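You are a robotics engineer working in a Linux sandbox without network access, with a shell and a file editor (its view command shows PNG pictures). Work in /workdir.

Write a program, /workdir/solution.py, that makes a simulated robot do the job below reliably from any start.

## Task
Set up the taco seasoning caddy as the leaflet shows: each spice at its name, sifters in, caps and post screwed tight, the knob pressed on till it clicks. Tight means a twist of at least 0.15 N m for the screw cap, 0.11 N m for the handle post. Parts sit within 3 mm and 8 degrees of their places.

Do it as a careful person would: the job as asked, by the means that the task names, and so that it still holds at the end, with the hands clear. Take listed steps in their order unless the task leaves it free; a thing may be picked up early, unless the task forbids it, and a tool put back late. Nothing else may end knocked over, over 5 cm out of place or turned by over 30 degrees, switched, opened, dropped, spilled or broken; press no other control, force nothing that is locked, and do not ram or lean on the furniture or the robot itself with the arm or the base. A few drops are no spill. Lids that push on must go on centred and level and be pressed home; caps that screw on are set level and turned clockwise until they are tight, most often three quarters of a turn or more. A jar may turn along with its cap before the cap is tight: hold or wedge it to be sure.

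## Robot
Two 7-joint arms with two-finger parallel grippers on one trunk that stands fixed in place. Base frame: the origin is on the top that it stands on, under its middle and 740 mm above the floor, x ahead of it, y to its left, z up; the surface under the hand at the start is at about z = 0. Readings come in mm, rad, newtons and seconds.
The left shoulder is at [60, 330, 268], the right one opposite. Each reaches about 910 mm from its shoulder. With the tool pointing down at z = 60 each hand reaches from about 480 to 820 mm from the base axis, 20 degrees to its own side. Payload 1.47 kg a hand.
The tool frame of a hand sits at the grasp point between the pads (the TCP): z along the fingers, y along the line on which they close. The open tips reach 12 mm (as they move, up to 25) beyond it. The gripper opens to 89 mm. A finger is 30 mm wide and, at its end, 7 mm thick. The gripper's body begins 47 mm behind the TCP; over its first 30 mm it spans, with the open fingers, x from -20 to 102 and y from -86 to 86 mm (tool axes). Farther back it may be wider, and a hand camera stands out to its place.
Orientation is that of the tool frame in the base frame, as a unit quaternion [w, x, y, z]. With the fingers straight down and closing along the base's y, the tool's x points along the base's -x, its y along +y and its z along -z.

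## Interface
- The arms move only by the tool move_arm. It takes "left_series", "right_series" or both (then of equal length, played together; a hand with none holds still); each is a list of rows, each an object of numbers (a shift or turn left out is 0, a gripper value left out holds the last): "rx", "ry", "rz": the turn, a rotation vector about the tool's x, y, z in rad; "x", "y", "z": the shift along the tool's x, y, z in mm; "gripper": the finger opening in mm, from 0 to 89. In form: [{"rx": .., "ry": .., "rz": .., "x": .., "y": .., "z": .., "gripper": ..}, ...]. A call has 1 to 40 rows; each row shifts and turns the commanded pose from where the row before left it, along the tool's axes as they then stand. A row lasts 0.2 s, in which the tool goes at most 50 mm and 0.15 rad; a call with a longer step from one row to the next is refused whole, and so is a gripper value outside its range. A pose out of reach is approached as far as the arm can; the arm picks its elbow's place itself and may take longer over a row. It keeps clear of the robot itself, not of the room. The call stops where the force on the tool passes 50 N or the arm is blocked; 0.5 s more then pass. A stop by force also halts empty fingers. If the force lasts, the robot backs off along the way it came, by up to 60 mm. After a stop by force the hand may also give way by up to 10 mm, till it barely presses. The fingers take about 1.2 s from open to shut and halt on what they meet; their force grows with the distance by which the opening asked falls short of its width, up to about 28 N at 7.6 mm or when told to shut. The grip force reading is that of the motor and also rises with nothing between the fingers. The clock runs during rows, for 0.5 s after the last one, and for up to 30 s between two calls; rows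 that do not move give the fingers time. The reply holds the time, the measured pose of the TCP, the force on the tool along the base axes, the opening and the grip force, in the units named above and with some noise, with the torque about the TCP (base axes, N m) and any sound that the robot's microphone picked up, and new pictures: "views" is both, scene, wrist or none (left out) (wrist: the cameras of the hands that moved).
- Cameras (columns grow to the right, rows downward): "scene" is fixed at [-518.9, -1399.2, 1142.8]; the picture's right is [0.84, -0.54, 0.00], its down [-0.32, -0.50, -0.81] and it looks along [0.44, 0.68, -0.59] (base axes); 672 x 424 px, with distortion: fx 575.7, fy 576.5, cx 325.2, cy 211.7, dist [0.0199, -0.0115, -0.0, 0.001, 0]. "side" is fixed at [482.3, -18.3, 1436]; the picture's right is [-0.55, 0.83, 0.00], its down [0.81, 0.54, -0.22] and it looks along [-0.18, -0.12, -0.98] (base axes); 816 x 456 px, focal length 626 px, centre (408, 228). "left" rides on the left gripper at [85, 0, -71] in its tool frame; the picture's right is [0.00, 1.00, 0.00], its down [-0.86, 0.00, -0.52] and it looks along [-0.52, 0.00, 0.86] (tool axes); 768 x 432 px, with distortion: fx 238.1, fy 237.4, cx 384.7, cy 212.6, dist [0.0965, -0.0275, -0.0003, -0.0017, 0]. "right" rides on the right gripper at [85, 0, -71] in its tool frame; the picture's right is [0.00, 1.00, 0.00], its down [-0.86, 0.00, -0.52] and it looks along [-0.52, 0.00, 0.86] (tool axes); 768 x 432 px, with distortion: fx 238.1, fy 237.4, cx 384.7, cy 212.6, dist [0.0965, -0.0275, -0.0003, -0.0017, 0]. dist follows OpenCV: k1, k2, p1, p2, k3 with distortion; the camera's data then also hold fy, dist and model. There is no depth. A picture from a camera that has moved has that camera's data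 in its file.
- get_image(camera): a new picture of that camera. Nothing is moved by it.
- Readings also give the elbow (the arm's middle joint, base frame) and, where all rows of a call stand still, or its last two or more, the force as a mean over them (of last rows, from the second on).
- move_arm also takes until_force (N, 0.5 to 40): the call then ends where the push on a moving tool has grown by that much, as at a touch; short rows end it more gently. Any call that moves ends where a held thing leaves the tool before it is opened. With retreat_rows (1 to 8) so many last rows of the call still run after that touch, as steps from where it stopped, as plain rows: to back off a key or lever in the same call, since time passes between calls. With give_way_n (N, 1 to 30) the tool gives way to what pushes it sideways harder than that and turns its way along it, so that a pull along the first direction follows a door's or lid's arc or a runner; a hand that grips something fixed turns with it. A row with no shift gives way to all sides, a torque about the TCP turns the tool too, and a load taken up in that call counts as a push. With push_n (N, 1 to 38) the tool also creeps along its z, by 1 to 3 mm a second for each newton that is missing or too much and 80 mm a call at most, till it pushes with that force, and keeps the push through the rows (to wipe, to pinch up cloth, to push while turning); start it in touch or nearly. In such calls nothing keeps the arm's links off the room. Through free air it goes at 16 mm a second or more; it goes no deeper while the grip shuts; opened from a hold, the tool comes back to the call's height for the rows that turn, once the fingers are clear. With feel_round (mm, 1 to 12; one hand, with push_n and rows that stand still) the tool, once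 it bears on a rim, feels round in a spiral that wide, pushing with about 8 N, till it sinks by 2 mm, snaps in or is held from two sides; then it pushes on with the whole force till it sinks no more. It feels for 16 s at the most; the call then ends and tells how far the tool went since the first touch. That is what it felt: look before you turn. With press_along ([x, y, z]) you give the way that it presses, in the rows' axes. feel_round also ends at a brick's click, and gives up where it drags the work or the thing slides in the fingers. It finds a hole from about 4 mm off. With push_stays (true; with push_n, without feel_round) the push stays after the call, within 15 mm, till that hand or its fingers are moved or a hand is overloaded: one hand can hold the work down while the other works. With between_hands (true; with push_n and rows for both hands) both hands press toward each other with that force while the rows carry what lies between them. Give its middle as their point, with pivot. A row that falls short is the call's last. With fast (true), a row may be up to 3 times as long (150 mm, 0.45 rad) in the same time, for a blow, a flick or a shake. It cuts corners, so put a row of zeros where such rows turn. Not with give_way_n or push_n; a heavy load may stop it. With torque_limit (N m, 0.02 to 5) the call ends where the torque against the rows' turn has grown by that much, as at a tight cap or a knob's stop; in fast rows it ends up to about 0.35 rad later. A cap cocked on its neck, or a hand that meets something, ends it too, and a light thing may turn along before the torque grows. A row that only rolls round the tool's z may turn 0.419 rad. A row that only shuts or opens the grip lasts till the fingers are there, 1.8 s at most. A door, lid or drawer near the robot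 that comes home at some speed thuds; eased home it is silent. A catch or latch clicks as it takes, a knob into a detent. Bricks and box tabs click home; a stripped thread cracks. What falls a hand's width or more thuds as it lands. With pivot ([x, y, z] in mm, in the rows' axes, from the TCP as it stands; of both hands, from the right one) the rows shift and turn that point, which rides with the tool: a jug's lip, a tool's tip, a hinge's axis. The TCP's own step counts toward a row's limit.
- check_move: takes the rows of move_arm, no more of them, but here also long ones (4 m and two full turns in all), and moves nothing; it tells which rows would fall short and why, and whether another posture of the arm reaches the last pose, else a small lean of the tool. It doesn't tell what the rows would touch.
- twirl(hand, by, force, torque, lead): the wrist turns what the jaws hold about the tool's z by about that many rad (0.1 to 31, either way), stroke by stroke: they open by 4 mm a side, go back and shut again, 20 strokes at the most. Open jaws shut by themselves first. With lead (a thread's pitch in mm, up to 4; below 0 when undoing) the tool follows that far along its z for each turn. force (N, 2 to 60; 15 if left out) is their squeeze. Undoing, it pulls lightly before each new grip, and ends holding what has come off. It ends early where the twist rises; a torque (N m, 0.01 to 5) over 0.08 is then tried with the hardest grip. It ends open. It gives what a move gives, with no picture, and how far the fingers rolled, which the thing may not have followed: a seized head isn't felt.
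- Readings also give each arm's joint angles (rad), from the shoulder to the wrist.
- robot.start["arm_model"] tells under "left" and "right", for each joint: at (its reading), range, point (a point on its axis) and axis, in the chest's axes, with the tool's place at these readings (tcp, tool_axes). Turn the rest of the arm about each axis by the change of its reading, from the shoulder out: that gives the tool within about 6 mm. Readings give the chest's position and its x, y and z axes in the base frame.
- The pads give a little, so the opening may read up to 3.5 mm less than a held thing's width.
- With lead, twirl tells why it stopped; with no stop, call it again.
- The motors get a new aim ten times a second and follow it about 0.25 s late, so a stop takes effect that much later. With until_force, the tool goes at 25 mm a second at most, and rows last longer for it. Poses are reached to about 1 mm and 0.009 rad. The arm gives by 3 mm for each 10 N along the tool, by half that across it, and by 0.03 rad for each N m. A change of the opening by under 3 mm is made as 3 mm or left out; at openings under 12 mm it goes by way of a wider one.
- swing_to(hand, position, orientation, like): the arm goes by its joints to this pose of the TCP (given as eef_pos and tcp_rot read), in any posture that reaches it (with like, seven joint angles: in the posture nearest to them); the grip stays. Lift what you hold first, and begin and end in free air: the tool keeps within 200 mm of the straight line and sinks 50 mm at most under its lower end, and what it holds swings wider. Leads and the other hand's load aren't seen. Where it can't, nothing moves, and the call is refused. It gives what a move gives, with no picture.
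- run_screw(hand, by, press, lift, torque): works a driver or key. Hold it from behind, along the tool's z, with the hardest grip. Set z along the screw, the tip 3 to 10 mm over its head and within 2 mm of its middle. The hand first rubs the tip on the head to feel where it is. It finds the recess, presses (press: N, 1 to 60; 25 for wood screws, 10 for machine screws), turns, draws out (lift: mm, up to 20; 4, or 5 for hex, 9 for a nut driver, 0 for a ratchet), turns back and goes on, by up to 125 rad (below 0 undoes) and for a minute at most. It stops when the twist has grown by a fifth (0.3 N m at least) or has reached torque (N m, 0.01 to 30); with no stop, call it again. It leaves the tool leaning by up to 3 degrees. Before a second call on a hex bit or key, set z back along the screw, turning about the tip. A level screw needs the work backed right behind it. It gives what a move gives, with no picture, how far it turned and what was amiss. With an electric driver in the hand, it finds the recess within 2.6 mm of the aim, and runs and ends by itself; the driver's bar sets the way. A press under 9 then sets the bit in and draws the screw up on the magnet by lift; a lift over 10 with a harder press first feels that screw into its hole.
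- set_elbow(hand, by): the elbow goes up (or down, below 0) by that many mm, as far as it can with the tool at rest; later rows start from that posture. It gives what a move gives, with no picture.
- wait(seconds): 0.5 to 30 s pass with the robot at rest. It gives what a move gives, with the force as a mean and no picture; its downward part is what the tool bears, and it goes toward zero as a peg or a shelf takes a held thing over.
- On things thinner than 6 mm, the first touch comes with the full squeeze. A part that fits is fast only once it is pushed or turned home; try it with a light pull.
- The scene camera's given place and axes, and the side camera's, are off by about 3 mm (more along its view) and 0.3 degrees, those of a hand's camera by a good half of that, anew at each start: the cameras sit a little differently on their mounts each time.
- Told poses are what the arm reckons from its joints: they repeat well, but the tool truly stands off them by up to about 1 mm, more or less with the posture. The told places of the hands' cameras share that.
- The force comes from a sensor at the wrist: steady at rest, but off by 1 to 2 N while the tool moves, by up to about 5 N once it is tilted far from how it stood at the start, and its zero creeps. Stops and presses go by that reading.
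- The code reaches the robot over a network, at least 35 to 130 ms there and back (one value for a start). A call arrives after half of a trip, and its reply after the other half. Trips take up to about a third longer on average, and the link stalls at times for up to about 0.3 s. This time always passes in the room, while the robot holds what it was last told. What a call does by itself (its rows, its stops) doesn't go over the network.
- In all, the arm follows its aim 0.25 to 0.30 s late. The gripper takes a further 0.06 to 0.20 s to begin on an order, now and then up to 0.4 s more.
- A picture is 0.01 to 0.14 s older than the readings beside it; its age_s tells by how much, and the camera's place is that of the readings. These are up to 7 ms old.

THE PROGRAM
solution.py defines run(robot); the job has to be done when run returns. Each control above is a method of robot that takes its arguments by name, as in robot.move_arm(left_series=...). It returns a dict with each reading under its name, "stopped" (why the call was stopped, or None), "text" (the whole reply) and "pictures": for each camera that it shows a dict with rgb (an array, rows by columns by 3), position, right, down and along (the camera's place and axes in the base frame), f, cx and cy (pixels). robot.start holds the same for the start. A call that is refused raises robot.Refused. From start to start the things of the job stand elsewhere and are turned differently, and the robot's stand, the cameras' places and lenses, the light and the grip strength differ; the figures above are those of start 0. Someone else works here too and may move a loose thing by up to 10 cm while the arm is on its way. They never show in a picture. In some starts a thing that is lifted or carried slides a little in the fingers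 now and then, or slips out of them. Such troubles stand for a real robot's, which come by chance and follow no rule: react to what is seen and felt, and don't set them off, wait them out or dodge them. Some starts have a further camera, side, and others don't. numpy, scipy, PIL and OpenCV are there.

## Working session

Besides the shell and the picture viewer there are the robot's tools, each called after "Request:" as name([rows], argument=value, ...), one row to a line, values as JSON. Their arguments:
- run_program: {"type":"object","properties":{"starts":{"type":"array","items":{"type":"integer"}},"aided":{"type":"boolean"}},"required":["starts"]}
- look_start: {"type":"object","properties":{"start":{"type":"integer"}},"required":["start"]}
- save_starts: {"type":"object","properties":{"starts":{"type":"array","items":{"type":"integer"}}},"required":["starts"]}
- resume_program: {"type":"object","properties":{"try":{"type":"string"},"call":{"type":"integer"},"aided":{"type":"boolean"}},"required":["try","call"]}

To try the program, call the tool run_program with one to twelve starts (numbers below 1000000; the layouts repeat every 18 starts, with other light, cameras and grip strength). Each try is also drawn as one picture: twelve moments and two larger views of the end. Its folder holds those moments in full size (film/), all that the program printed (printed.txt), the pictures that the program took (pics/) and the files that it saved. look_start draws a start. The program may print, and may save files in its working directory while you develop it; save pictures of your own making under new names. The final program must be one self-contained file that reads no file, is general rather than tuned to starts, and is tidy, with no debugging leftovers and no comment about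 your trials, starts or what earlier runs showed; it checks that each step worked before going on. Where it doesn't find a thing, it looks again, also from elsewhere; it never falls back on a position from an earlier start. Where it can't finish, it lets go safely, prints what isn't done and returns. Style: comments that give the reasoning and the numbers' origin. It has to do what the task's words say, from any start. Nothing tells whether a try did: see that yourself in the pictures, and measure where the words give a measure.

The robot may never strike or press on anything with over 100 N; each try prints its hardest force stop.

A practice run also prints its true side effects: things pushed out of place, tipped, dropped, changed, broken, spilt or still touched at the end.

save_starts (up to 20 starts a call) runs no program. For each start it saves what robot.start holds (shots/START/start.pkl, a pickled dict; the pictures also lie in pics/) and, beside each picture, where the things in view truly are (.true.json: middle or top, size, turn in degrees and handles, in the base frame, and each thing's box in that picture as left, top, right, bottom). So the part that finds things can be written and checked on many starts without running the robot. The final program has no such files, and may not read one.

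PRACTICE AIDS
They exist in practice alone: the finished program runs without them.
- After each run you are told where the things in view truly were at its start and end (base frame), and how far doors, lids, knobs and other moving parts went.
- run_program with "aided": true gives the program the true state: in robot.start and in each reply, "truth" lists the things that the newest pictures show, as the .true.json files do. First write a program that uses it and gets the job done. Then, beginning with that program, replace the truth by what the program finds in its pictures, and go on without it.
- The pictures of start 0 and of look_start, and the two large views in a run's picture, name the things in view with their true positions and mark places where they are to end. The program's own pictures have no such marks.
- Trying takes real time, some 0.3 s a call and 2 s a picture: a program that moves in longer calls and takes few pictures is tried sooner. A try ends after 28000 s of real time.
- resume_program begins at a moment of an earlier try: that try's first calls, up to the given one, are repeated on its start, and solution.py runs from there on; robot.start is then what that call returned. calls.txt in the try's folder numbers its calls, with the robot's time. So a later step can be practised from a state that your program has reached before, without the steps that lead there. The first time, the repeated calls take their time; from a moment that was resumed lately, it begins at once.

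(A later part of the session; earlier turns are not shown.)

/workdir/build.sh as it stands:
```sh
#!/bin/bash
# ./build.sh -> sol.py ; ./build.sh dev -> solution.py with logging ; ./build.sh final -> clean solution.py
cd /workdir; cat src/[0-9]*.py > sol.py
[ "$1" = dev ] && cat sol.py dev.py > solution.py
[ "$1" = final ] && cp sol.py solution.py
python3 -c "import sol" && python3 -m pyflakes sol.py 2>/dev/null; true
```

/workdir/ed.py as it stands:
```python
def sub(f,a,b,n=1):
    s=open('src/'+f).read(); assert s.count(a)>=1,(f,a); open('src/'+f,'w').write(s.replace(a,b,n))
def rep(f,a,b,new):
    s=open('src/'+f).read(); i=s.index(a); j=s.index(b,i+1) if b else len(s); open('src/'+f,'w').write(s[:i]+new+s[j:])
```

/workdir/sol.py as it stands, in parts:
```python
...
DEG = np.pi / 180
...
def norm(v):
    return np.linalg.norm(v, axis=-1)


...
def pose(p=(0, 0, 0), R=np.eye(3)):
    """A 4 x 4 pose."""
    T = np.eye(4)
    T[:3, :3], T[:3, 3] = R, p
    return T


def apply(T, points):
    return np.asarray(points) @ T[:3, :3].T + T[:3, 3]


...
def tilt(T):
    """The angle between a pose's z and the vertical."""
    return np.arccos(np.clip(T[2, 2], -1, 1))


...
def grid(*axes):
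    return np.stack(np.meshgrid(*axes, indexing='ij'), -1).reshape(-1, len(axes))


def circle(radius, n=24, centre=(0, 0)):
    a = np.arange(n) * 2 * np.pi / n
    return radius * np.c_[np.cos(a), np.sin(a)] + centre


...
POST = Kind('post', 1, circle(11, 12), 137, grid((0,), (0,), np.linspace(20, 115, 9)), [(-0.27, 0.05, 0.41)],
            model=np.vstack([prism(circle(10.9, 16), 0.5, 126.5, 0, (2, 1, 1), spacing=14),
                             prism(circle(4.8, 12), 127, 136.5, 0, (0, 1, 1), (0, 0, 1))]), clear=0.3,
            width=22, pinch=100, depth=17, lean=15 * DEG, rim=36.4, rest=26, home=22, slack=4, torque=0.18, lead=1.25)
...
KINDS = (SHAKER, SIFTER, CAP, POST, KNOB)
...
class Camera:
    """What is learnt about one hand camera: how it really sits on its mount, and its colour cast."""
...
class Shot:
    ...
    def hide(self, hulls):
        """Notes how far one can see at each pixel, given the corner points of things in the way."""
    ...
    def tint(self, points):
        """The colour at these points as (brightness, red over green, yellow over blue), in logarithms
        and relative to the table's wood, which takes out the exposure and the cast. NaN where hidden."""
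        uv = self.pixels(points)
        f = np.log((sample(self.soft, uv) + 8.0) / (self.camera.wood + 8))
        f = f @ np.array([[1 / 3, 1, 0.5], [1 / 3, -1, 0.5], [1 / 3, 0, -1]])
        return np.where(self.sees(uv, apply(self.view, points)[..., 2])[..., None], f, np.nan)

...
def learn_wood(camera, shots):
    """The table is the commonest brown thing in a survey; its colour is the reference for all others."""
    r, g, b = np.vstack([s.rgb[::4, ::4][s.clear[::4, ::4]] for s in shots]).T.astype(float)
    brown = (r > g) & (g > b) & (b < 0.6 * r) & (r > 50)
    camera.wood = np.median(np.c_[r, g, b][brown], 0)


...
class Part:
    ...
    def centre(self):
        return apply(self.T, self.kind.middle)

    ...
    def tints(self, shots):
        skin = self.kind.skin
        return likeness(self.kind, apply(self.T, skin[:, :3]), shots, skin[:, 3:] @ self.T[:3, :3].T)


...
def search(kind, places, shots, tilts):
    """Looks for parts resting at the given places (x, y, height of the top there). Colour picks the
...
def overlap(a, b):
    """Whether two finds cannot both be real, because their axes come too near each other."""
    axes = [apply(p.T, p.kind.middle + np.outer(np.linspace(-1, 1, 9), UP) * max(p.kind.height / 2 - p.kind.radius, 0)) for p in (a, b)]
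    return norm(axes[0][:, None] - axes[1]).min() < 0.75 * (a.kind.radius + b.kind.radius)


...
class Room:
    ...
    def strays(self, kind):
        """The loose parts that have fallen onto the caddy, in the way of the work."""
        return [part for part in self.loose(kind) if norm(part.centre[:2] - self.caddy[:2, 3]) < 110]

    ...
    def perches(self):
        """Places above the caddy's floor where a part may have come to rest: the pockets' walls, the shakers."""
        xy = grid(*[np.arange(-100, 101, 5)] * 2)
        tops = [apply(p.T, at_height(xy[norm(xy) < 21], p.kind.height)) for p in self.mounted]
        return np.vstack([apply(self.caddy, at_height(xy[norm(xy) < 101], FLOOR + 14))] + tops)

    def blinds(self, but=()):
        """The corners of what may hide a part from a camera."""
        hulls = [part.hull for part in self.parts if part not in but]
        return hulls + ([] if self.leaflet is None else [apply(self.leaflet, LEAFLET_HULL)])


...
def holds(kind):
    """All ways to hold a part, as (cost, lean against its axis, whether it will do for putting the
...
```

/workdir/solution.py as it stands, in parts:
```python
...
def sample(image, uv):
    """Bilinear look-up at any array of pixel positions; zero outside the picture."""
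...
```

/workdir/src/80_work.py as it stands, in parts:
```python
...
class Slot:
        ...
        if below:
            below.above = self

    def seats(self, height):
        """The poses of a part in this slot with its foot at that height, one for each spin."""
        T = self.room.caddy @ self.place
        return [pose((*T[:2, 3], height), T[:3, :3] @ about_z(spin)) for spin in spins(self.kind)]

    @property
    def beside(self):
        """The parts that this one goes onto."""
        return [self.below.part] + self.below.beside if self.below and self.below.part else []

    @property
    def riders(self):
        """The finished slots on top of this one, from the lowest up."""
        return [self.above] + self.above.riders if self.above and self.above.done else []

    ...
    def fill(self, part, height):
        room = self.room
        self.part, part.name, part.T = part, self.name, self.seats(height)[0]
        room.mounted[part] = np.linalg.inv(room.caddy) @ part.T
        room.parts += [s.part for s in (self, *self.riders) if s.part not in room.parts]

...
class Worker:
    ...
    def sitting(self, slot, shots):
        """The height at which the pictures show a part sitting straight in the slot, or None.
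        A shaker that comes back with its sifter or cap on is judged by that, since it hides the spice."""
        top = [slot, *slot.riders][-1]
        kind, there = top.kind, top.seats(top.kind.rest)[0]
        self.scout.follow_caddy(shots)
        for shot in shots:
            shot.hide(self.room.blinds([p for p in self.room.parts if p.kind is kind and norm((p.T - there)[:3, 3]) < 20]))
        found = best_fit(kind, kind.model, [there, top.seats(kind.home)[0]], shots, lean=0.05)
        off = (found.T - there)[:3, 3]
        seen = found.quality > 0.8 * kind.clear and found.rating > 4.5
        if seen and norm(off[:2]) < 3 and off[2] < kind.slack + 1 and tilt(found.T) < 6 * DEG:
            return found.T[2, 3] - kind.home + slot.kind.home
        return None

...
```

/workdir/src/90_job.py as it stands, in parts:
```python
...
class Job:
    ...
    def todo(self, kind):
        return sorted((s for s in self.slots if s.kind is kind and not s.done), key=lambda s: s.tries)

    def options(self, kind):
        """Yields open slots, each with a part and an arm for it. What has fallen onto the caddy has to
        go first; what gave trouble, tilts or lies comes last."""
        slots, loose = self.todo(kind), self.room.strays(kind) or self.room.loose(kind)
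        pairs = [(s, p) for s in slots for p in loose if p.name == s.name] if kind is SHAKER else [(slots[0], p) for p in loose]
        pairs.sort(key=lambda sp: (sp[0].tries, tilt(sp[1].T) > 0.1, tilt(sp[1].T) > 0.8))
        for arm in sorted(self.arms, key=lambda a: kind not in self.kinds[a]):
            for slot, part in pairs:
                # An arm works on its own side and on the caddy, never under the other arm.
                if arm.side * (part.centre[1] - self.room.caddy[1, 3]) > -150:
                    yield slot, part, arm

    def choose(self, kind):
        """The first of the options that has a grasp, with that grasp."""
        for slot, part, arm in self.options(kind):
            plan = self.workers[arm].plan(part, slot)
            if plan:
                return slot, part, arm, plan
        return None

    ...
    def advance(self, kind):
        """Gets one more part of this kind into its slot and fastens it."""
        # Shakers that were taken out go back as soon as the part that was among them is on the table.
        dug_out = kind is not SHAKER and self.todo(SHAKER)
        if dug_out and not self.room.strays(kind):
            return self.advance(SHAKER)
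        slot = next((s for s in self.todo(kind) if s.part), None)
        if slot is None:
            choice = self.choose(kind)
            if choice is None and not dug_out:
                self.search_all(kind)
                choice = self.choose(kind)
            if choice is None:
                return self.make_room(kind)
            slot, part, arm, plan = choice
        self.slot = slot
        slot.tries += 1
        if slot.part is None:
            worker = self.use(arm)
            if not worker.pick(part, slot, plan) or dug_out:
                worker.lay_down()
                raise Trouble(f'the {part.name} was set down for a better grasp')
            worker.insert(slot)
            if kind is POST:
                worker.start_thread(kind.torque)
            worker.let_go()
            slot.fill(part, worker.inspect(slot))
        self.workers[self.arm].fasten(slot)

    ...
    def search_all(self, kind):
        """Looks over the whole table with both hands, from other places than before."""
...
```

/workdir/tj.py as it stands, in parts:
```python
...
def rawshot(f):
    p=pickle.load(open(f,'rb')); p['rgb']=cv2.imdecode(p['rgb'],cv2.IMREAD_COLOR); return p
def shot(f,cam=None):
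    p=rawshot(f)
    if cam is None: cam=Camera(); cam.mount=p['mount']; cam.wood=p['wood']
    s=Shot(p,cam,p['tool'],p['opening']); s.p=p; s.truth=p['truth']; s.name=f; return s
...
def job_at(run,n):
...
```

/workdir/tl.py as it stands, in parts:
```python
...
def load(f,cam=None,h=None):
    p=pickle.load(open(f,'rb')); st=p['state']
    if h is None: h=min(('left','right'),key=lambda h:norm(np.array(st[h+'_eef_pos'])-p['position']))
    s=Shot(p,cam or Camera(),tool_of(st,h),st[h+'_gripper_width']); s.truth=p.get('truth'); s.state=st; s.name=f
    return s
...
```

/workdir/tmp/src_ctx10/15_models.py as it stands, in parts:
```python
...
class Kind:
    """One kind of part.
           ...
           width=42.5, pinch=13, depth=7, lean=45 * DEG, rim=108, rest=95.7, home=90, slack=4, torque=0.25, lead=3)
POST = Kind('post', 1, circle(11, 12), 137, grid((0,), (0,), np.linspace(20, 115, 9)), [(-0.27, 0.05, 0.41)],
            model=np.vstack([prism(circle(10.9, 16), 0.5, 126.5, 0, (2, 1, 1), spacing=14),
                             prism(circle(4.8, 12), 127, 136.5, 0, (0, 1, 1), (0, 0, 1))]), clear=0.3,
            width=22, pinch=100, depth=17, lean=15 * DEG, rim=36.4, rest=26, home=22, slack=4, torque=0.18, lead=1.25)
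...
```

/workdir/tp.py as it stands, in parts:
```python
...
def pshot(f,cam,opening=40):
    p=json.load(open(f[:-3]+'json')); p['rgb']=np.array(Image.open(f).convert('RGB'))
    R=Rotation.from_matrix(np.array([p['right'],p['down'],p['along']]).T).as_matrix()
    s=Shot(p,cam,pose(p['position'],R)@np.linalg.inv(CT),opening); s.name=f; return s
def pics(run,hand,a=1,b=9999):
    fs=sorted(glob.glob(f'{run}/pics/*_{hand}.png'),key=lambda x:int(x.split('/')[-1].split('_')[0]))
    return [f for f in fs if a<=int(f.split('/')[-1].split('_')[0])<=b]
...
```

```bash
cd /workdir && cat t57.py | head -40; cat tp.py; grep -v "   \. " runs/022_start3005/log.txt | awk -F'[][ ]' '$2>=560 && $2<=625' | cut -c1-200
```

```text
from tp import *
run='runs/027_start117842'; cam=Camera(); fs=pics(run,'left')
first=[pshot(f,cam,89) for f in fs[:9]]; learn_wood(cam,first[:5])
st=pickle.load(open('shots/0/start.pkl','rb')); job=Job(types.SimpleNamespace(start=st,Refused=Exception)); room=job.room
T,ch=fit(CADDY,pose((295,-50,0),about_z(np.pi)),first[5:9],(3,3,0,0,0,0.03,1.7,1.7,3,.004,.004,.004),(5,4,3,2,1.5,1,1,1)); cam.mount=ch; room.caddy=T; print(T[:3,3],ch[:3,3])
for k in range(5):
    a=Slot(room,SHAKER,'j',POCKETS[k]); a.finish(Part(SHAKER,np.eye(4))); b=Slot(room,SIFTER,'s',POCKETS[k],a); b.finish(Part(SIFTER,np.eye(4))); Slot(room,CAP,'c',POCKETS[k],b).finish(Part(CAP,np.eye(4)))
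slot=Slot(room,POST,'post',np.eye(4)); tiles=[]
for pair in ((523,529),(538,540),(566,569),(569,571)):
    shots=[pshot(f'{run}/pics/{n}_left.png',cam,31) for n in pair]
    h=job.workers[job.left].sitting(slot,shots); there=slot.seats(POST.rest)[0]
    f=best_fit(POST,POST.model,[there,slot.seats(POST.home)[0]],shots,lean=0.05)
    print(pair,h,room.caddy[:2,3].round(1),round(bearing(room.caddy[:,0])/DEG,1),'off',(f.T-there)[:3,3].round(1),'tilt',round(tilt(f.T)/DEG,1),'q',round(f.quality,2),'rating',round(f.rating,1),'tint',f.tints(shots))
    tiles+=[draw(s,POST.model,f.T,np.r_[there[:2,3],110],60) for s in shots]
mont(tiles)
# shots from a final run's own pictures
from tj import *
import json
CT=pose((85,0,-71),np.array([[0,1,0],[-0.857,0,-0.515],[-0.515,0,0.857]]).T)
def pshot(f,cam,opening=40):
    p=json.load(open(f[:-3]+'json')); p['rgb']=np.array(Image.open(f).convert('RGB'))
    R=Rotation.from_matrix(np.array([p['right'],p['down'],p['along']]).T).as_matrix()
    s=Shot(p,cam,pose(p['position'],R)@np.linalg.inv(CT),opening); s.name=f; return s
def pics(run,hand,a=1,b=9999):
    fs=sorted(glob.glob(f'{run}/pics/*_{hand}.png'),key=lambda x:int(x.split('/')[-1].split('_')[0]))
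    return [f for f in fs if a<=int(f.split('/')[-1].split('_')[0])<=b]
def draw(s,model,T,P,half=70,size=400):
    uv=s.pixels(P); r=half*238/apply(s.view,P)[2]; k=size/2/r
    M=np.array([[k,0,size/2-uv[0]*k],[0,k,size/2-uv[1]*k]]); im=cv2.warpAffine(s.rgb,M,(size,size),flags=cv2.INTER_CUBIC)
    if model is not None:
        u,n,w,c=s.project(model,(s.view@T)[None])
        for q in u[0][w[0]>0]: cv2.circle(im,tuple(int(v) for v in q*k+M[:,2]),1,(0,255,255),-1)
    cv2.putText(im,s.name.split('/')[-1],(4,16),0,0.5,(255,255,0),1); return im
def mont(tiles,n=4):
    while len(tiles)%n: tiles.append(tiles[0]*0)
    Image.fromarray(np.vstack([np.hstack(tiles[i:i+n]) for i in range(0,len(tiles),n)])).save('tmp/v.png')
[561 1090s] check_hold foot [ 0.8 -0.  28.5] q 0.43 err [-0.3  0.1  0.8] sifter tilt 1 
[562 1097s] DROPPED sifter row 23/25 [399.2  40.3 146.6]
[562 1097s] TROUBLE in carry dev drop
[579 1116s] follow_caddy True [345.25, 0.19] 35.86 q 0.56 
[583 1123s] follow_caddy True [345.06, 0.0] 35.82 q 0.56 
[583 1123s] seat look_again new sifter off [ 1.  -0.8  1.9] tilt 3.7 q 0.31 rating 5.3 n 2 err [-1.5  0.4  0.1] sifter tilt 29
[583 1123s] take_stock sift[176,-171,6]/0/r12 cap[481,-198,19]/1/r18 cap[383,-265,19]/1/r17 cap[448,-265,19]/2/r16 cap[383,-190,19]/2/r16 cap[397,-365,17]/2/r13 knob[471,-389,15]/20/r11. (29.5s)
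[589 1165s] choose == sifter of OREGANO: sifter [ 176.3 -171.     5.5] right at [ 181.7 -169.5   30. ] yaw 15 slant 15 play 14 straight True 
[593 1170s] refit sifter [ 176.9 -172.2    6.8] tilt 0.0 q 0.61 last 0.51 err [-0.1 -0.2 -0.2] sifter tilt 0 
[596 1174s] refit sifter [ 177.1 -172.1    6.8] tilt 0.0 q 0.55 last 0.31 err [ 0.1 -0.1 -0.2] sifter tilt 0 
[597 1175s] take_hold sifter foot [ 3.2 -0.  32.1] lean -14.9 
[599 1176s] check_hold foot [ 2.8  0.  30.9] q 0.33 err [0.3 0.5 0.9] sifter tilt 0 
[601 1181s] check_hold foot [ 2.8  0.  30.9] q 0.33 err [0.6 0.4 1.2] sifter tilt 0 
[601 1181s] follow_caddy True [345.21, -0.79] 35.83 q 0.56 
[603 1184s] insert sifter foot at [-0.8  0.5 -2.7] 
[608 1189s] follow_caddy True [344.9, -0.41] 35.81 q 0.60 
[608 1189s] seat inspect new sifter off [-1.3 -0.1 -3.3] tilt 0.5 q 0.63 rating 11.5 n 2 err [-0.3 -0.1 -0.1] sifter tilt 0
[614 1201s] choose == cap of CHILLI: cap [ 481.1 -198.2   18.9] right at [ 480.9 -198.3   37. ] yaw 0 slant 1 play 14 straight True 
[618 1205s] refit cap [ 481.6 -198.5   18.5] tilt 0.0 q 0.61 last 0.54 err [ 0.6 -0.5 -0.5] screw tilt 0 
[621 1209s] refit cap [ 481.5 -198.3   18.5] tilt 0.0 q 0.46 last 0.22 err [ 0.5 -0.3 -0.5] screw tilt 0 
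[622 1211s] take_hold cap foot [-0.2  0.  29.9] lean -0.0 
[624 1212s] check_hold foot [-0.2 -0.  29.9] q 0.12 err [0.3 0.3 0.3] screw tilt 0 
```

```bash
cd /workdir && cat ends.py; cat tj.py; python3 ends.py runs/027_start*
```

```text
# montage: the program's last wrist picture of each run
import sys,glob,numpy as np,cv2
tiles=[]
for d in sys.argv[1:]:
    f=sorted(glob.glob(d+'/pics/*.png'),key=lambda x:int(x.split('/')[-1].split('_')[0]))[-1]
    t=cv2.resize(cv2.imread(f)[20:400,194:574],(380,380)); cv2.putText(t,d.split('start')[-1],(4,16),0,0.55,(0,255,255),1); tiles.append(t)
while len(tiles)%4: tiles.append(tiles[0]*0)
cv2.imwrite('tmp/v.png',np.vstack([np.hstack(tiles[i:i+4]) for i in range(0,len(tiles),4)]))
# rebuild a Job offline from a dev run's shot file
from tl import *
import types, os, re
def rawshot(f):
    p=pickle.load(open(f,'rb')); p['rgb']=cv2.imdecode(p['rgb'],cv2.IMREAD_COLOR); return p
def shot(f,cam=None):
    p=rawshot(f)
    if cam is None: cam=Camera(); cam.mount=p['mount']; cam.wood=p['wood']
    s=Shot(p,cam,p['tool'],p['opening']); s.p=p; s.truth=p['truth']; s.name=f; return s
def set_tool(job,h,T,q=None,opening=None):
    arm=job.left if h=='left' else job.right; x,y,z,w=Rotation.from_matrix(T[:3,:3]).as_quat()
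    arm.readings[h+'_eef_pos']=T[:3,3]; arm.readings[h+'_tcp_rot']=[w,x,y,z]; arm.aim=T
    arm.readings[h+'_joint angles']=arm.solve(T,roll=3.1) if q is None else q
    if opening is not None: arm.readings[h+'_gripper_width']=opening
    return arm
def job_at(run,n):
    st=pickle.load(open('shots/0/start.pkl','rb')); job=Job(types.SimpleNamespace(start=st,Refused=Exception))
    fs=sorted(glob.glob(run+'/s[0-9]*.pkl')); f=[x for x in fs if int(x[-8:-4])<=n][-1]; p=rawshot(f)
    if 'solids' in p:
        def mk(d):
            s=Solid.__new__(Solid); s.__dict__.update(d); return s
        job.room.fixed,job.room.mats=[[mk(d) for d in l] for l in p['solids']]; job.room.leaflet=p['leaflet']; job.room.mats=dict(zip((1,-1),job.room.mats))
    else: job.scout.find_furniture([shot(x) for x in fs[:10]])
    job.room.caddy=p['caddy']
    for k,name,T,m in p['parts']:
        part=Part({q.name:q for q in KINDS}[k],T); part.name=name; job.room.parts.append(part)
        if m: job.room.mounted[part]=np.linalg.inv(p['caddy'])@T
    set_tool(job,p['hand'],p['tool'],p.get('joints'),p['opening'])
    return job,p
```

View /workdir/tmp/v.png

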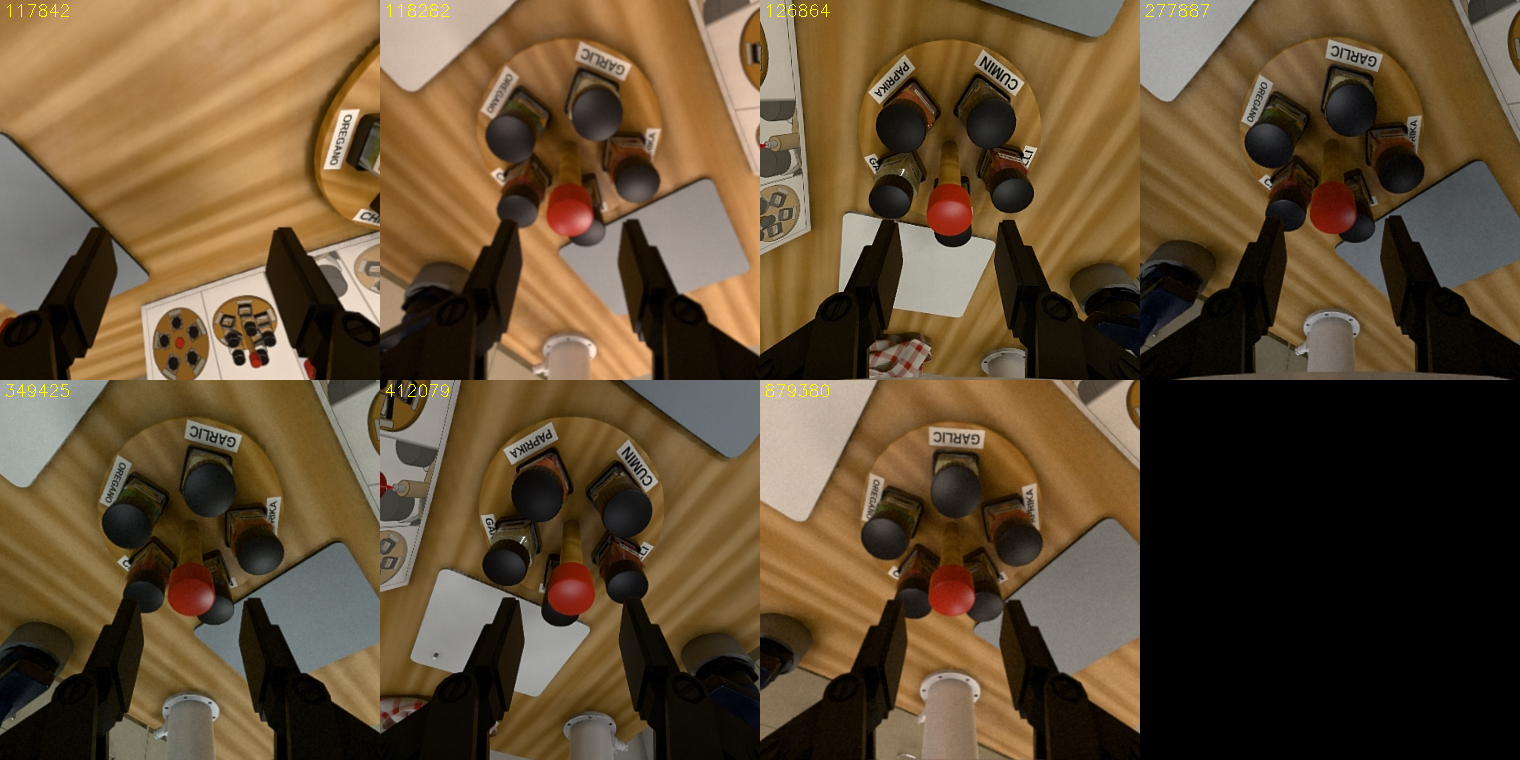

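```bash
cd /workdir && cat > t59.py <<'EOF'
from tp import *
import random
random.seed(1)
np.set_printoptions(precision=2,suppress=True,linewidth=200)
for run in sorted(glob.glob('runs/02[0-2]_start*'))+sorted(glob.glob('runs/019_start*')):
    fs=sorted(glob.glob(run+'/s[0-9]*.pkl')); out={'peg':[], 'seat':[], 'lying':[]}
    for f in fs[:6]+fs[-45::2]:
        p=pickle.load(open(f,'rb'))
        if p['wood'] is None or p['held']: continue
        t=[t for t in (p['truth'] or []) if 'post' in t['name']]
        ps=[q for q in p['parts'] if q[0]=='post']
        if not t or not ps or norm(apply(ps[0][2],POST.middle)-t[0]['centre'])>4: continue
        s=shot(f); s.hide([apply(q[2],{k.name:k for k in KINDS}[q[0]].hull) for q in p['parts'] if q[0]!='post'])
        T=ps[0][2]; v=s.tint(apply(T,POST.skin[:,:3])); v=v[np.isfinite(v).all(1)]
        if len(v)>=3: out['seat' if ps[0][3] else 'peg' if tilt(T)<0.2 else 'lying'].append(np.median(v,0))
    print(run[5:], {k:(len(v),np.median(v,0)) for k,v in out.items() if v})
run='runs/027_start117842'; cam=Camera(); fs=pics(run,'left')
first=[pshot(f,cam,89) for f in fs[:9]]; learn_wood(cam,first[:5]); print(cam.wood)
for n in (523,529,538,540,566,569,571):
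    s=pshot(f'{run}/pics/{n}_left.png',cam,31); print(n,s.tint(apply(pose((295,-50,22)),POST.skin[:,:3]))[::2].tolist().__repr__()[:0], np.nanmedian(s.tint(apply(pose((295,-50,22)),POST.skin[:,:3])),0))
EOF
python3 t59.py 2>&1 | sed 's/array//g' | tail -40
```

```text
020_start27 {'peg': (7, ([-0.52,  0.07,  0.61])), 'seat': (3, ([-1.07,  0.13,  0.99]))}
020_start3001 {'peg': (3, ([-0.19,  0.04,  0.38])), 'seat': (6, ([-0.99,  0.13,  1.04]))}
020_start3003 {'peg': (1, ([-0.86,  0.11,  0.98]))}
020_start3005 {'lying': (6, ([0.05, 0.02, 0.08]))}
020_start3008 {'peg': (2, ([-0.38,  0.06,  0.43]))}
020_start3010 {'peg': (8, ([-0.24,  0.04,  0.49]))}
020_start3013 {'peg': (7, ([-0.38,  0.05,  0.48])), 'seat': (3, ([-1.04,  0.13,  1.06]))}
021_start190 {'peg': (4, ([-0.33,  0.05,  0.48]))}
021_start191 {'peg': (3, ([-0.36,  0.05,  0.52])), 'seat': (3, ([-0.97,  0.11,  0.95]))}
021_start192 {'peg': (4, ([-0.42,  0.06,  0.45])), 'seat': (3, ([-1.17,  0.11,  1.06]))}
021_start194 {'peg': (4, ([-0.46,  0.07,  0.64])), 'seat': (2, ([-0.92,  0.11,  0.98]))}
021_start196 {'peg': (3, ([-0.33,  0.05,  0.48])), 'seat': (2, ([-0.85,  0.09,  1.02]))}
021_start3003 {'seat': (14, ([-0.98,  0.13,  0.94]))}
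021_start3010 {'peg': (5, ([-0.44,  0.06,  0.58]))}
022_start190 {'peg': (5, ([-0.47,  0.08,  0.49])), 'seat': (2, ([-0.8 ,  0.11,  0.99]))}
022_start197 {'peg': (4, ([-0.5 ,  0.05,  0.63])), 'seat': (3, ([-0.99,  0.1 ,  0.9 ]))}
022_start199 {'peg': (3, ([-0.49,  0.05,  0.71])), 'seat': (2, ([-0.91,  0.12,  0.92]))}
022_start3003 {'seat': (12, ([-0.82,  0.12,  0.9 ]))}
022_start3005 {'peg': (5, ([-0.4 ,  0.04,  0.51])), 'seat': (3, ([-0.96,  0.13,  0.88])), 'lying': (8, ([-0.16,  0.01,  0.2 ]))}
022_start3008 {'peg': (3, ([-0.65,  0.08,  0.73]))}
022_start3010 {'seat': (14, ([-0.89,  0.1 ,  1.  ]))}
019_start18 {'peg': (6, ([-0.39,  0.05,  0.44])), 'seat': (2, ([-0.99,  0.13,  1.1 ]))}
019_start20 {'peg': (4, ([-0.64,  0.08,  0.78])), 'seat': (2, ([-1.03,  0.12,  1.08])), 'lying': (3, ([-0.06, -0.  , -0.02]))}
019_start2003 {}
019_start2004 {}
019_start2008 {}
019_start2013 {}
019_start27 {'lying': (15, ([-0.54,  0.05,  0.45]))}
[151. 107.  58.]
523  [-0.61  0.09  0.88]
529  [-0.89  0.11  1.04]
538  [-0.91  0.11  1.03]
540  [-1.    0.12  1.14]
566  [-1.03  0.13  1.1 ]
569  [-0.83  0.09  0.86]
571  [-0.8   0.1   0.95]
```

```bash
cd /workdir && cp -r src tmp/src_ctx11 && python3 - <<'EOF'
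from ed import *
sub('80_work.py','''    @property
    def beside(self):''','''    def holds(self, T):
        """Whether a part at this pose sits straight in the slot; the fits are good to about 2 mm and 2 degrees."""
        kind = self.kind
        return norm((T - self.seats(0)[0])[:2, 3]) < 4 and kind.home - 4 < T[2, 3] < kind.rest + kind.slack + 1 and tilt(T) < 6 * DEG

    @property
    def beside(self):''')
rep('80_work.py','''        off = (found.T - there)[:3, 3]
''','''            return found.T[2, 3] - kind.home + slot.kind.home''','''        # A filled seat has a support of 0.35 or more, an empty one under 0.25. Colour says little in the shade.
        if found.quality > 0.29 and found.rating > 1.5 and top.holds(found.T):
''') if False else None
EOF
cat ed.py; grep -n "off = (found.T" -A5 src/80_work.py
```

```text
def sub(f,a,b,n=1):
    s=open('src/'+f).read(); assert s.count(a)>=1,(f,a); open('src/'+f,'w').write(s.replace(a,b,n))
def rep(f,a,b,new):
    s=open('src/'+f).read(); i=s.index(a); j=s.index(b,i+1) if b else len(s); open('src/'+f,'w').write(s[:i]+new+s[j:])
336:        off = (found.T - there)[:3, 3]
337-        seen = found.quality > 0.8 * kind.clear and found.rating > 4.5
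338-        if seen and norm(off[:2]) < 3 and off[2] < kind.slack + 1 and tilt(found.T) < 6 * DEG:
339-            return found.T[2, 3] - kind.home + slot.kind.home
340-        return None
341-
```

```bash
cd /workdir && python3 - <<'EOF'
from ed import *
sub('80_work.py','''        off = (found.T - there)[:3, 3]
        seen = found.quality > 0.8 * kind.clear and found.rating > 4.5
        if seen and norm(off[:2]) < 3 and off[2] < kind.slack + 1 and tilt(found.T) < 6 * DEG:
''','''        # A filled seat has a support of 0.35 or more, an empty one under 0.25. Colour says little in the shade.
        if found.quality > 0.29 and found.rating > 1.5 and top.holds(found.T):
''')
sub('15_models.py','''POST = Kind('post', 1, circle(11, 12), 137, grid((0,), (0,), np.linspace(20, 115, 9)), [(-0.27, 0.05, 0.41)],
''','''POST = Kind('post', 1, circle(11, 12), 137, grid((0,), (0,), np.linspace(20, 115, 9)),
            [(-0.27, 0.05, 0.41), (-0.95, 0.12, 1.0)],      # in the open, and in the shakers' shade
''')
sub('90_job.py','''    def options(self, kind):''','''    def begun(self, kind):
        """An open slot that has its part already. One that was found loose, but in a seat, counts too:
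        pulling at it might lift a shaker or the whole caddy."""
        for slot in self.todo(kind):
            for part in self.room.strays(kind):
                if not slot.part and part.name in (kind.name, slot.name) and slot.holds(part.T):
                    slot.fill(part, part.T[2, 3])
            if slot.part:
                return slot
        return None

    def options(self, kind):''')
sub('90_job.py','''        slot = next((s for s in self.todo(kind) if s.part), None)
        if slot is None:
            choice = self.choose(kind)
            if choice is None and not dug_out:
                self.search_all(kind)
                choice = self.choose(kind)
''','''        slot = self.begun(kind)
        if slot is None:
            choice = self.choose(kind)
            if choice is None and not dug_out:
                self.search_all(kind)
                if self.begun(kind):
                    return None
                choice = self.choose(kind)
''')
EOF
./build.sh; cat > t60.py <<'EOF'
from tp import *
import time
np.set_printoptions(precision=1,suppress=True,linewidth=200)
two=POST.tints.copy()
for run in sorted(glob.glob('runs/02[12]_start*')):
    fs=sorted(glob.glob(run+'/s[0-9]*.pkl'))
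    job,p=job_at(run,int(fs[20][-8:-4])); cam=Camera(); q=[rawshot(f) for f in fs[:24]]
    ql=[x for x in q if x['hand']=='left']; cam.mount=ql[-1]['mount']; cam.wood=ql[-1]['wood']
    shots=[shot(f,cam) for f,x in zip(fs[:10],q) if x['hand']=='left']
    room=job.room; room.parts=[x for x in room.parts if x.kind is not POST]
    for s in shots: s.hide(room.blinds())
    places=room.places(np.array([340,0]),360,760); places=np.vstack([places[places[:,1]-room.caddy[1,3]>-150],room.perches()])
    out=[]
    for t in (two[:1],two):
        POST.tints=t; t0=time.process_time()
        f=[x for g in ((0,),(90,80,100)) for x in search(POST,places,shots,g)]; f.sort(key=lambda x:-x.rating); keep=[]
        for x in f:
            if x.quality>POST.clear and not any(overlap(x,o) for o in keep): keep.append(x)
        out.append(' '.join(f'{x.centre.round().astype(int).tolist()}/{tilt(x.T)/DEG:.0f}/r{x.rating:.1f}'.replace(' ','') for x in keep[:3])+f' {time.process_time()-t0:.0f}s')
    print(run[5:],'\n   ',out[0],'\n   ',out[1],flush=True)
EOF
timeout 550 python3 t60.py
```

```text
021_start190 
    [441,456,75]/0/r15.6 [-11,119,26]/100/r8.5 [466,110,22]/80/r4.1 20s 
    [441,456,75]/0/r15.6 [-11,119,26]/100/r8.5 [466,110,22]/80/r4.1 21s
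021_start191 
    [464,238,75]/0/r10.4 [230,161,9]/96/r6.8 [18,476,4]/90/r4.9 20s 
    [464,238,75]/0/r10.4 [230,161,9]/96/r6.8 [18,476,4]/90/r4.9 20s
021_start192 
    [440,290,75]/0/r13.5 [679,222,28]/95/r10.2 [646,220,25]/99/r8.2 20s 
    [440,290,75]/0/r13.5 [679,222,28]/95/r10.2 [646,220,25]/99/r8.2 20s
021_start194 
    [389,290,75]/0/r11.5 18s 
    [389,290,75]/0/r11.5 19s
021_start196 
    [466,331,76]/1/r11.7 [365,135,8]/90/r7.6 [238,324,19]/97/r6.5 21s 
    [466,331,76]/1/r11.7 [365,135,8]/90/r7.6 [238,324,19]/97/r6.5 21s
021_start3003 
    [440,543,76]/0/r9.8 [-7,119,28]/99/r8.3 [218,457,26]/106/r4.4 18s 
    [440,543,76]/0/r9.8 [-7,119,28]/99/r8.3 [218,457,26]/106/r4.4 18s
021_start3010 
    [440,441,74]/1/r15.0 [-14,119,27]/101/r8.2 [588,416,26]/97/r4.9 20s 
    [440,441,74]/1/r15.0 [-14,119,27]/101/r8.2 [588,416,26]/97/r4.9 20s
022_start190 
    [441,456,76]/1/r15.5 [-12,121,25]/85/r8.6 [466,116,22]/79/r4.0 21s 
    [441,456,76]/1/r15.5 [-12,121,25]/85/r8.6 [466,116,22]/79/r4.0 21s
022_start197 
    [440,340,76]/1/r13.7 [-12,119,26]/101/r7.1 [63,576,21]/98/r6.5 20s 
    [440,340,76]/1/r13.7 [-12,119,26]/101/r7.1 [63,576,21]/98/r6.5 21s
022_start199 
    [440,339,75]/0/r13.1 [681,269,27]/100/r8.9 [629,575,24]/97/r6.8 21s 
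    [440,339,75]/0/r13.1 [681,269,27]/100/r8.9 [629,575,24]/97/r6.8 21s
022_start3003 
    [440,543,76]/0/r10.0 [680,473,27]/98/r8.8 [-9,119,27]/99/r8.3 19s 
    [440,543,76]/0/r10.0 [680,473,27]/98/r8.8 [-9,119,27]/99/r8.3 19s
022_start3005 
    [439,341,75]/1/r13.4 [640,390,6]/94/r5.7 [590,349,27]/94/r4.1 21s 
    [439,341,75]/1/r13.4 [640,390,6]/94/r5.7 [590,349,27]/94/r4.1 21s
022_start3008 
    [441,341,76]/1/r13.6 [679,304,30]/99/r9.5 [648,282,26]/103/r6.9 22s 
    [441,341,76]/1/r13.6 [679,304,30]/99/r9.5 [648,282,26]/103/r6.9 22s
```

```bash
cd /workdir && python3 t57.py
```

```text
[294.63153541 -50.14518067   0.        ] [ 0.7674222  -2.25147353 -2.95471978]
(523, 529) 24.60276733913 [294.3 -49.9] 180.0 off [-0.6  0.  -1.4] tilt 0.3 q 0.43 rating 9.4 tint [0.35225591 0.78947299]
(538, 540) 22.487542572355366 [294.6 -50.4] 180.0 off [ 0.3 -0.4 -3.5] tilt 0.2 q 0.45 rating 10.7 tint [0.13546485 0.92289921]
(566, 569) 22.216797703013288 [294.7 -50.2] 179.9 off [ 0.2 -0.1 -3.8] tilt 0.2 q 0.36 rating 8.7 tint [0.25782255 0.81410288]
(569, 571) 22.4268468805398 [294.7 -50.3] 179.9 off [-0.4 -0.5 -3.6] tilt 0.4 q 0.41 rating 9.1 tint [0.36928138 0.8058678 ]
```

```bash
cd /workdir && ./build.sh final && python3 -m pyflakes solution.py; wc -l solution.py; python3 -c "
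import random
random.seed(1101)
out=[]
for r in random.sample(range(18),18)*2:
    out.append(random.randrange(5000,55000)*18+r)
print(out)
print([x%18 for x in (367094, 814193, 188851, 455622)], [x%18 for x in (679944, 755263, 487649, 737115, 301582, 411343, 711124, 117842, 277887, 118282, 412079, 879380, 126864, 349425)])"
```

```text
2037 solution.py
[825059, 702931, 934127, 346017, 320132, 452482, 155370, 457768, 163520, 712833, 816882, 818053, 525079, 801635, 121779, 843444, 591502, 329774, 955271, 325993, 195047, 119109, 164234, 957742, 873660, 880822, 424538, 579579, 267090, 214531, 739495, 768191, 623421, 369108, 757498, 931460]
[2, 17, 13, 6] [12, 1, 11, 15, 10, 7, 16, 14, 3, 4, 5, 8, 0, 9]
python3.13: No module named pyflakes
```

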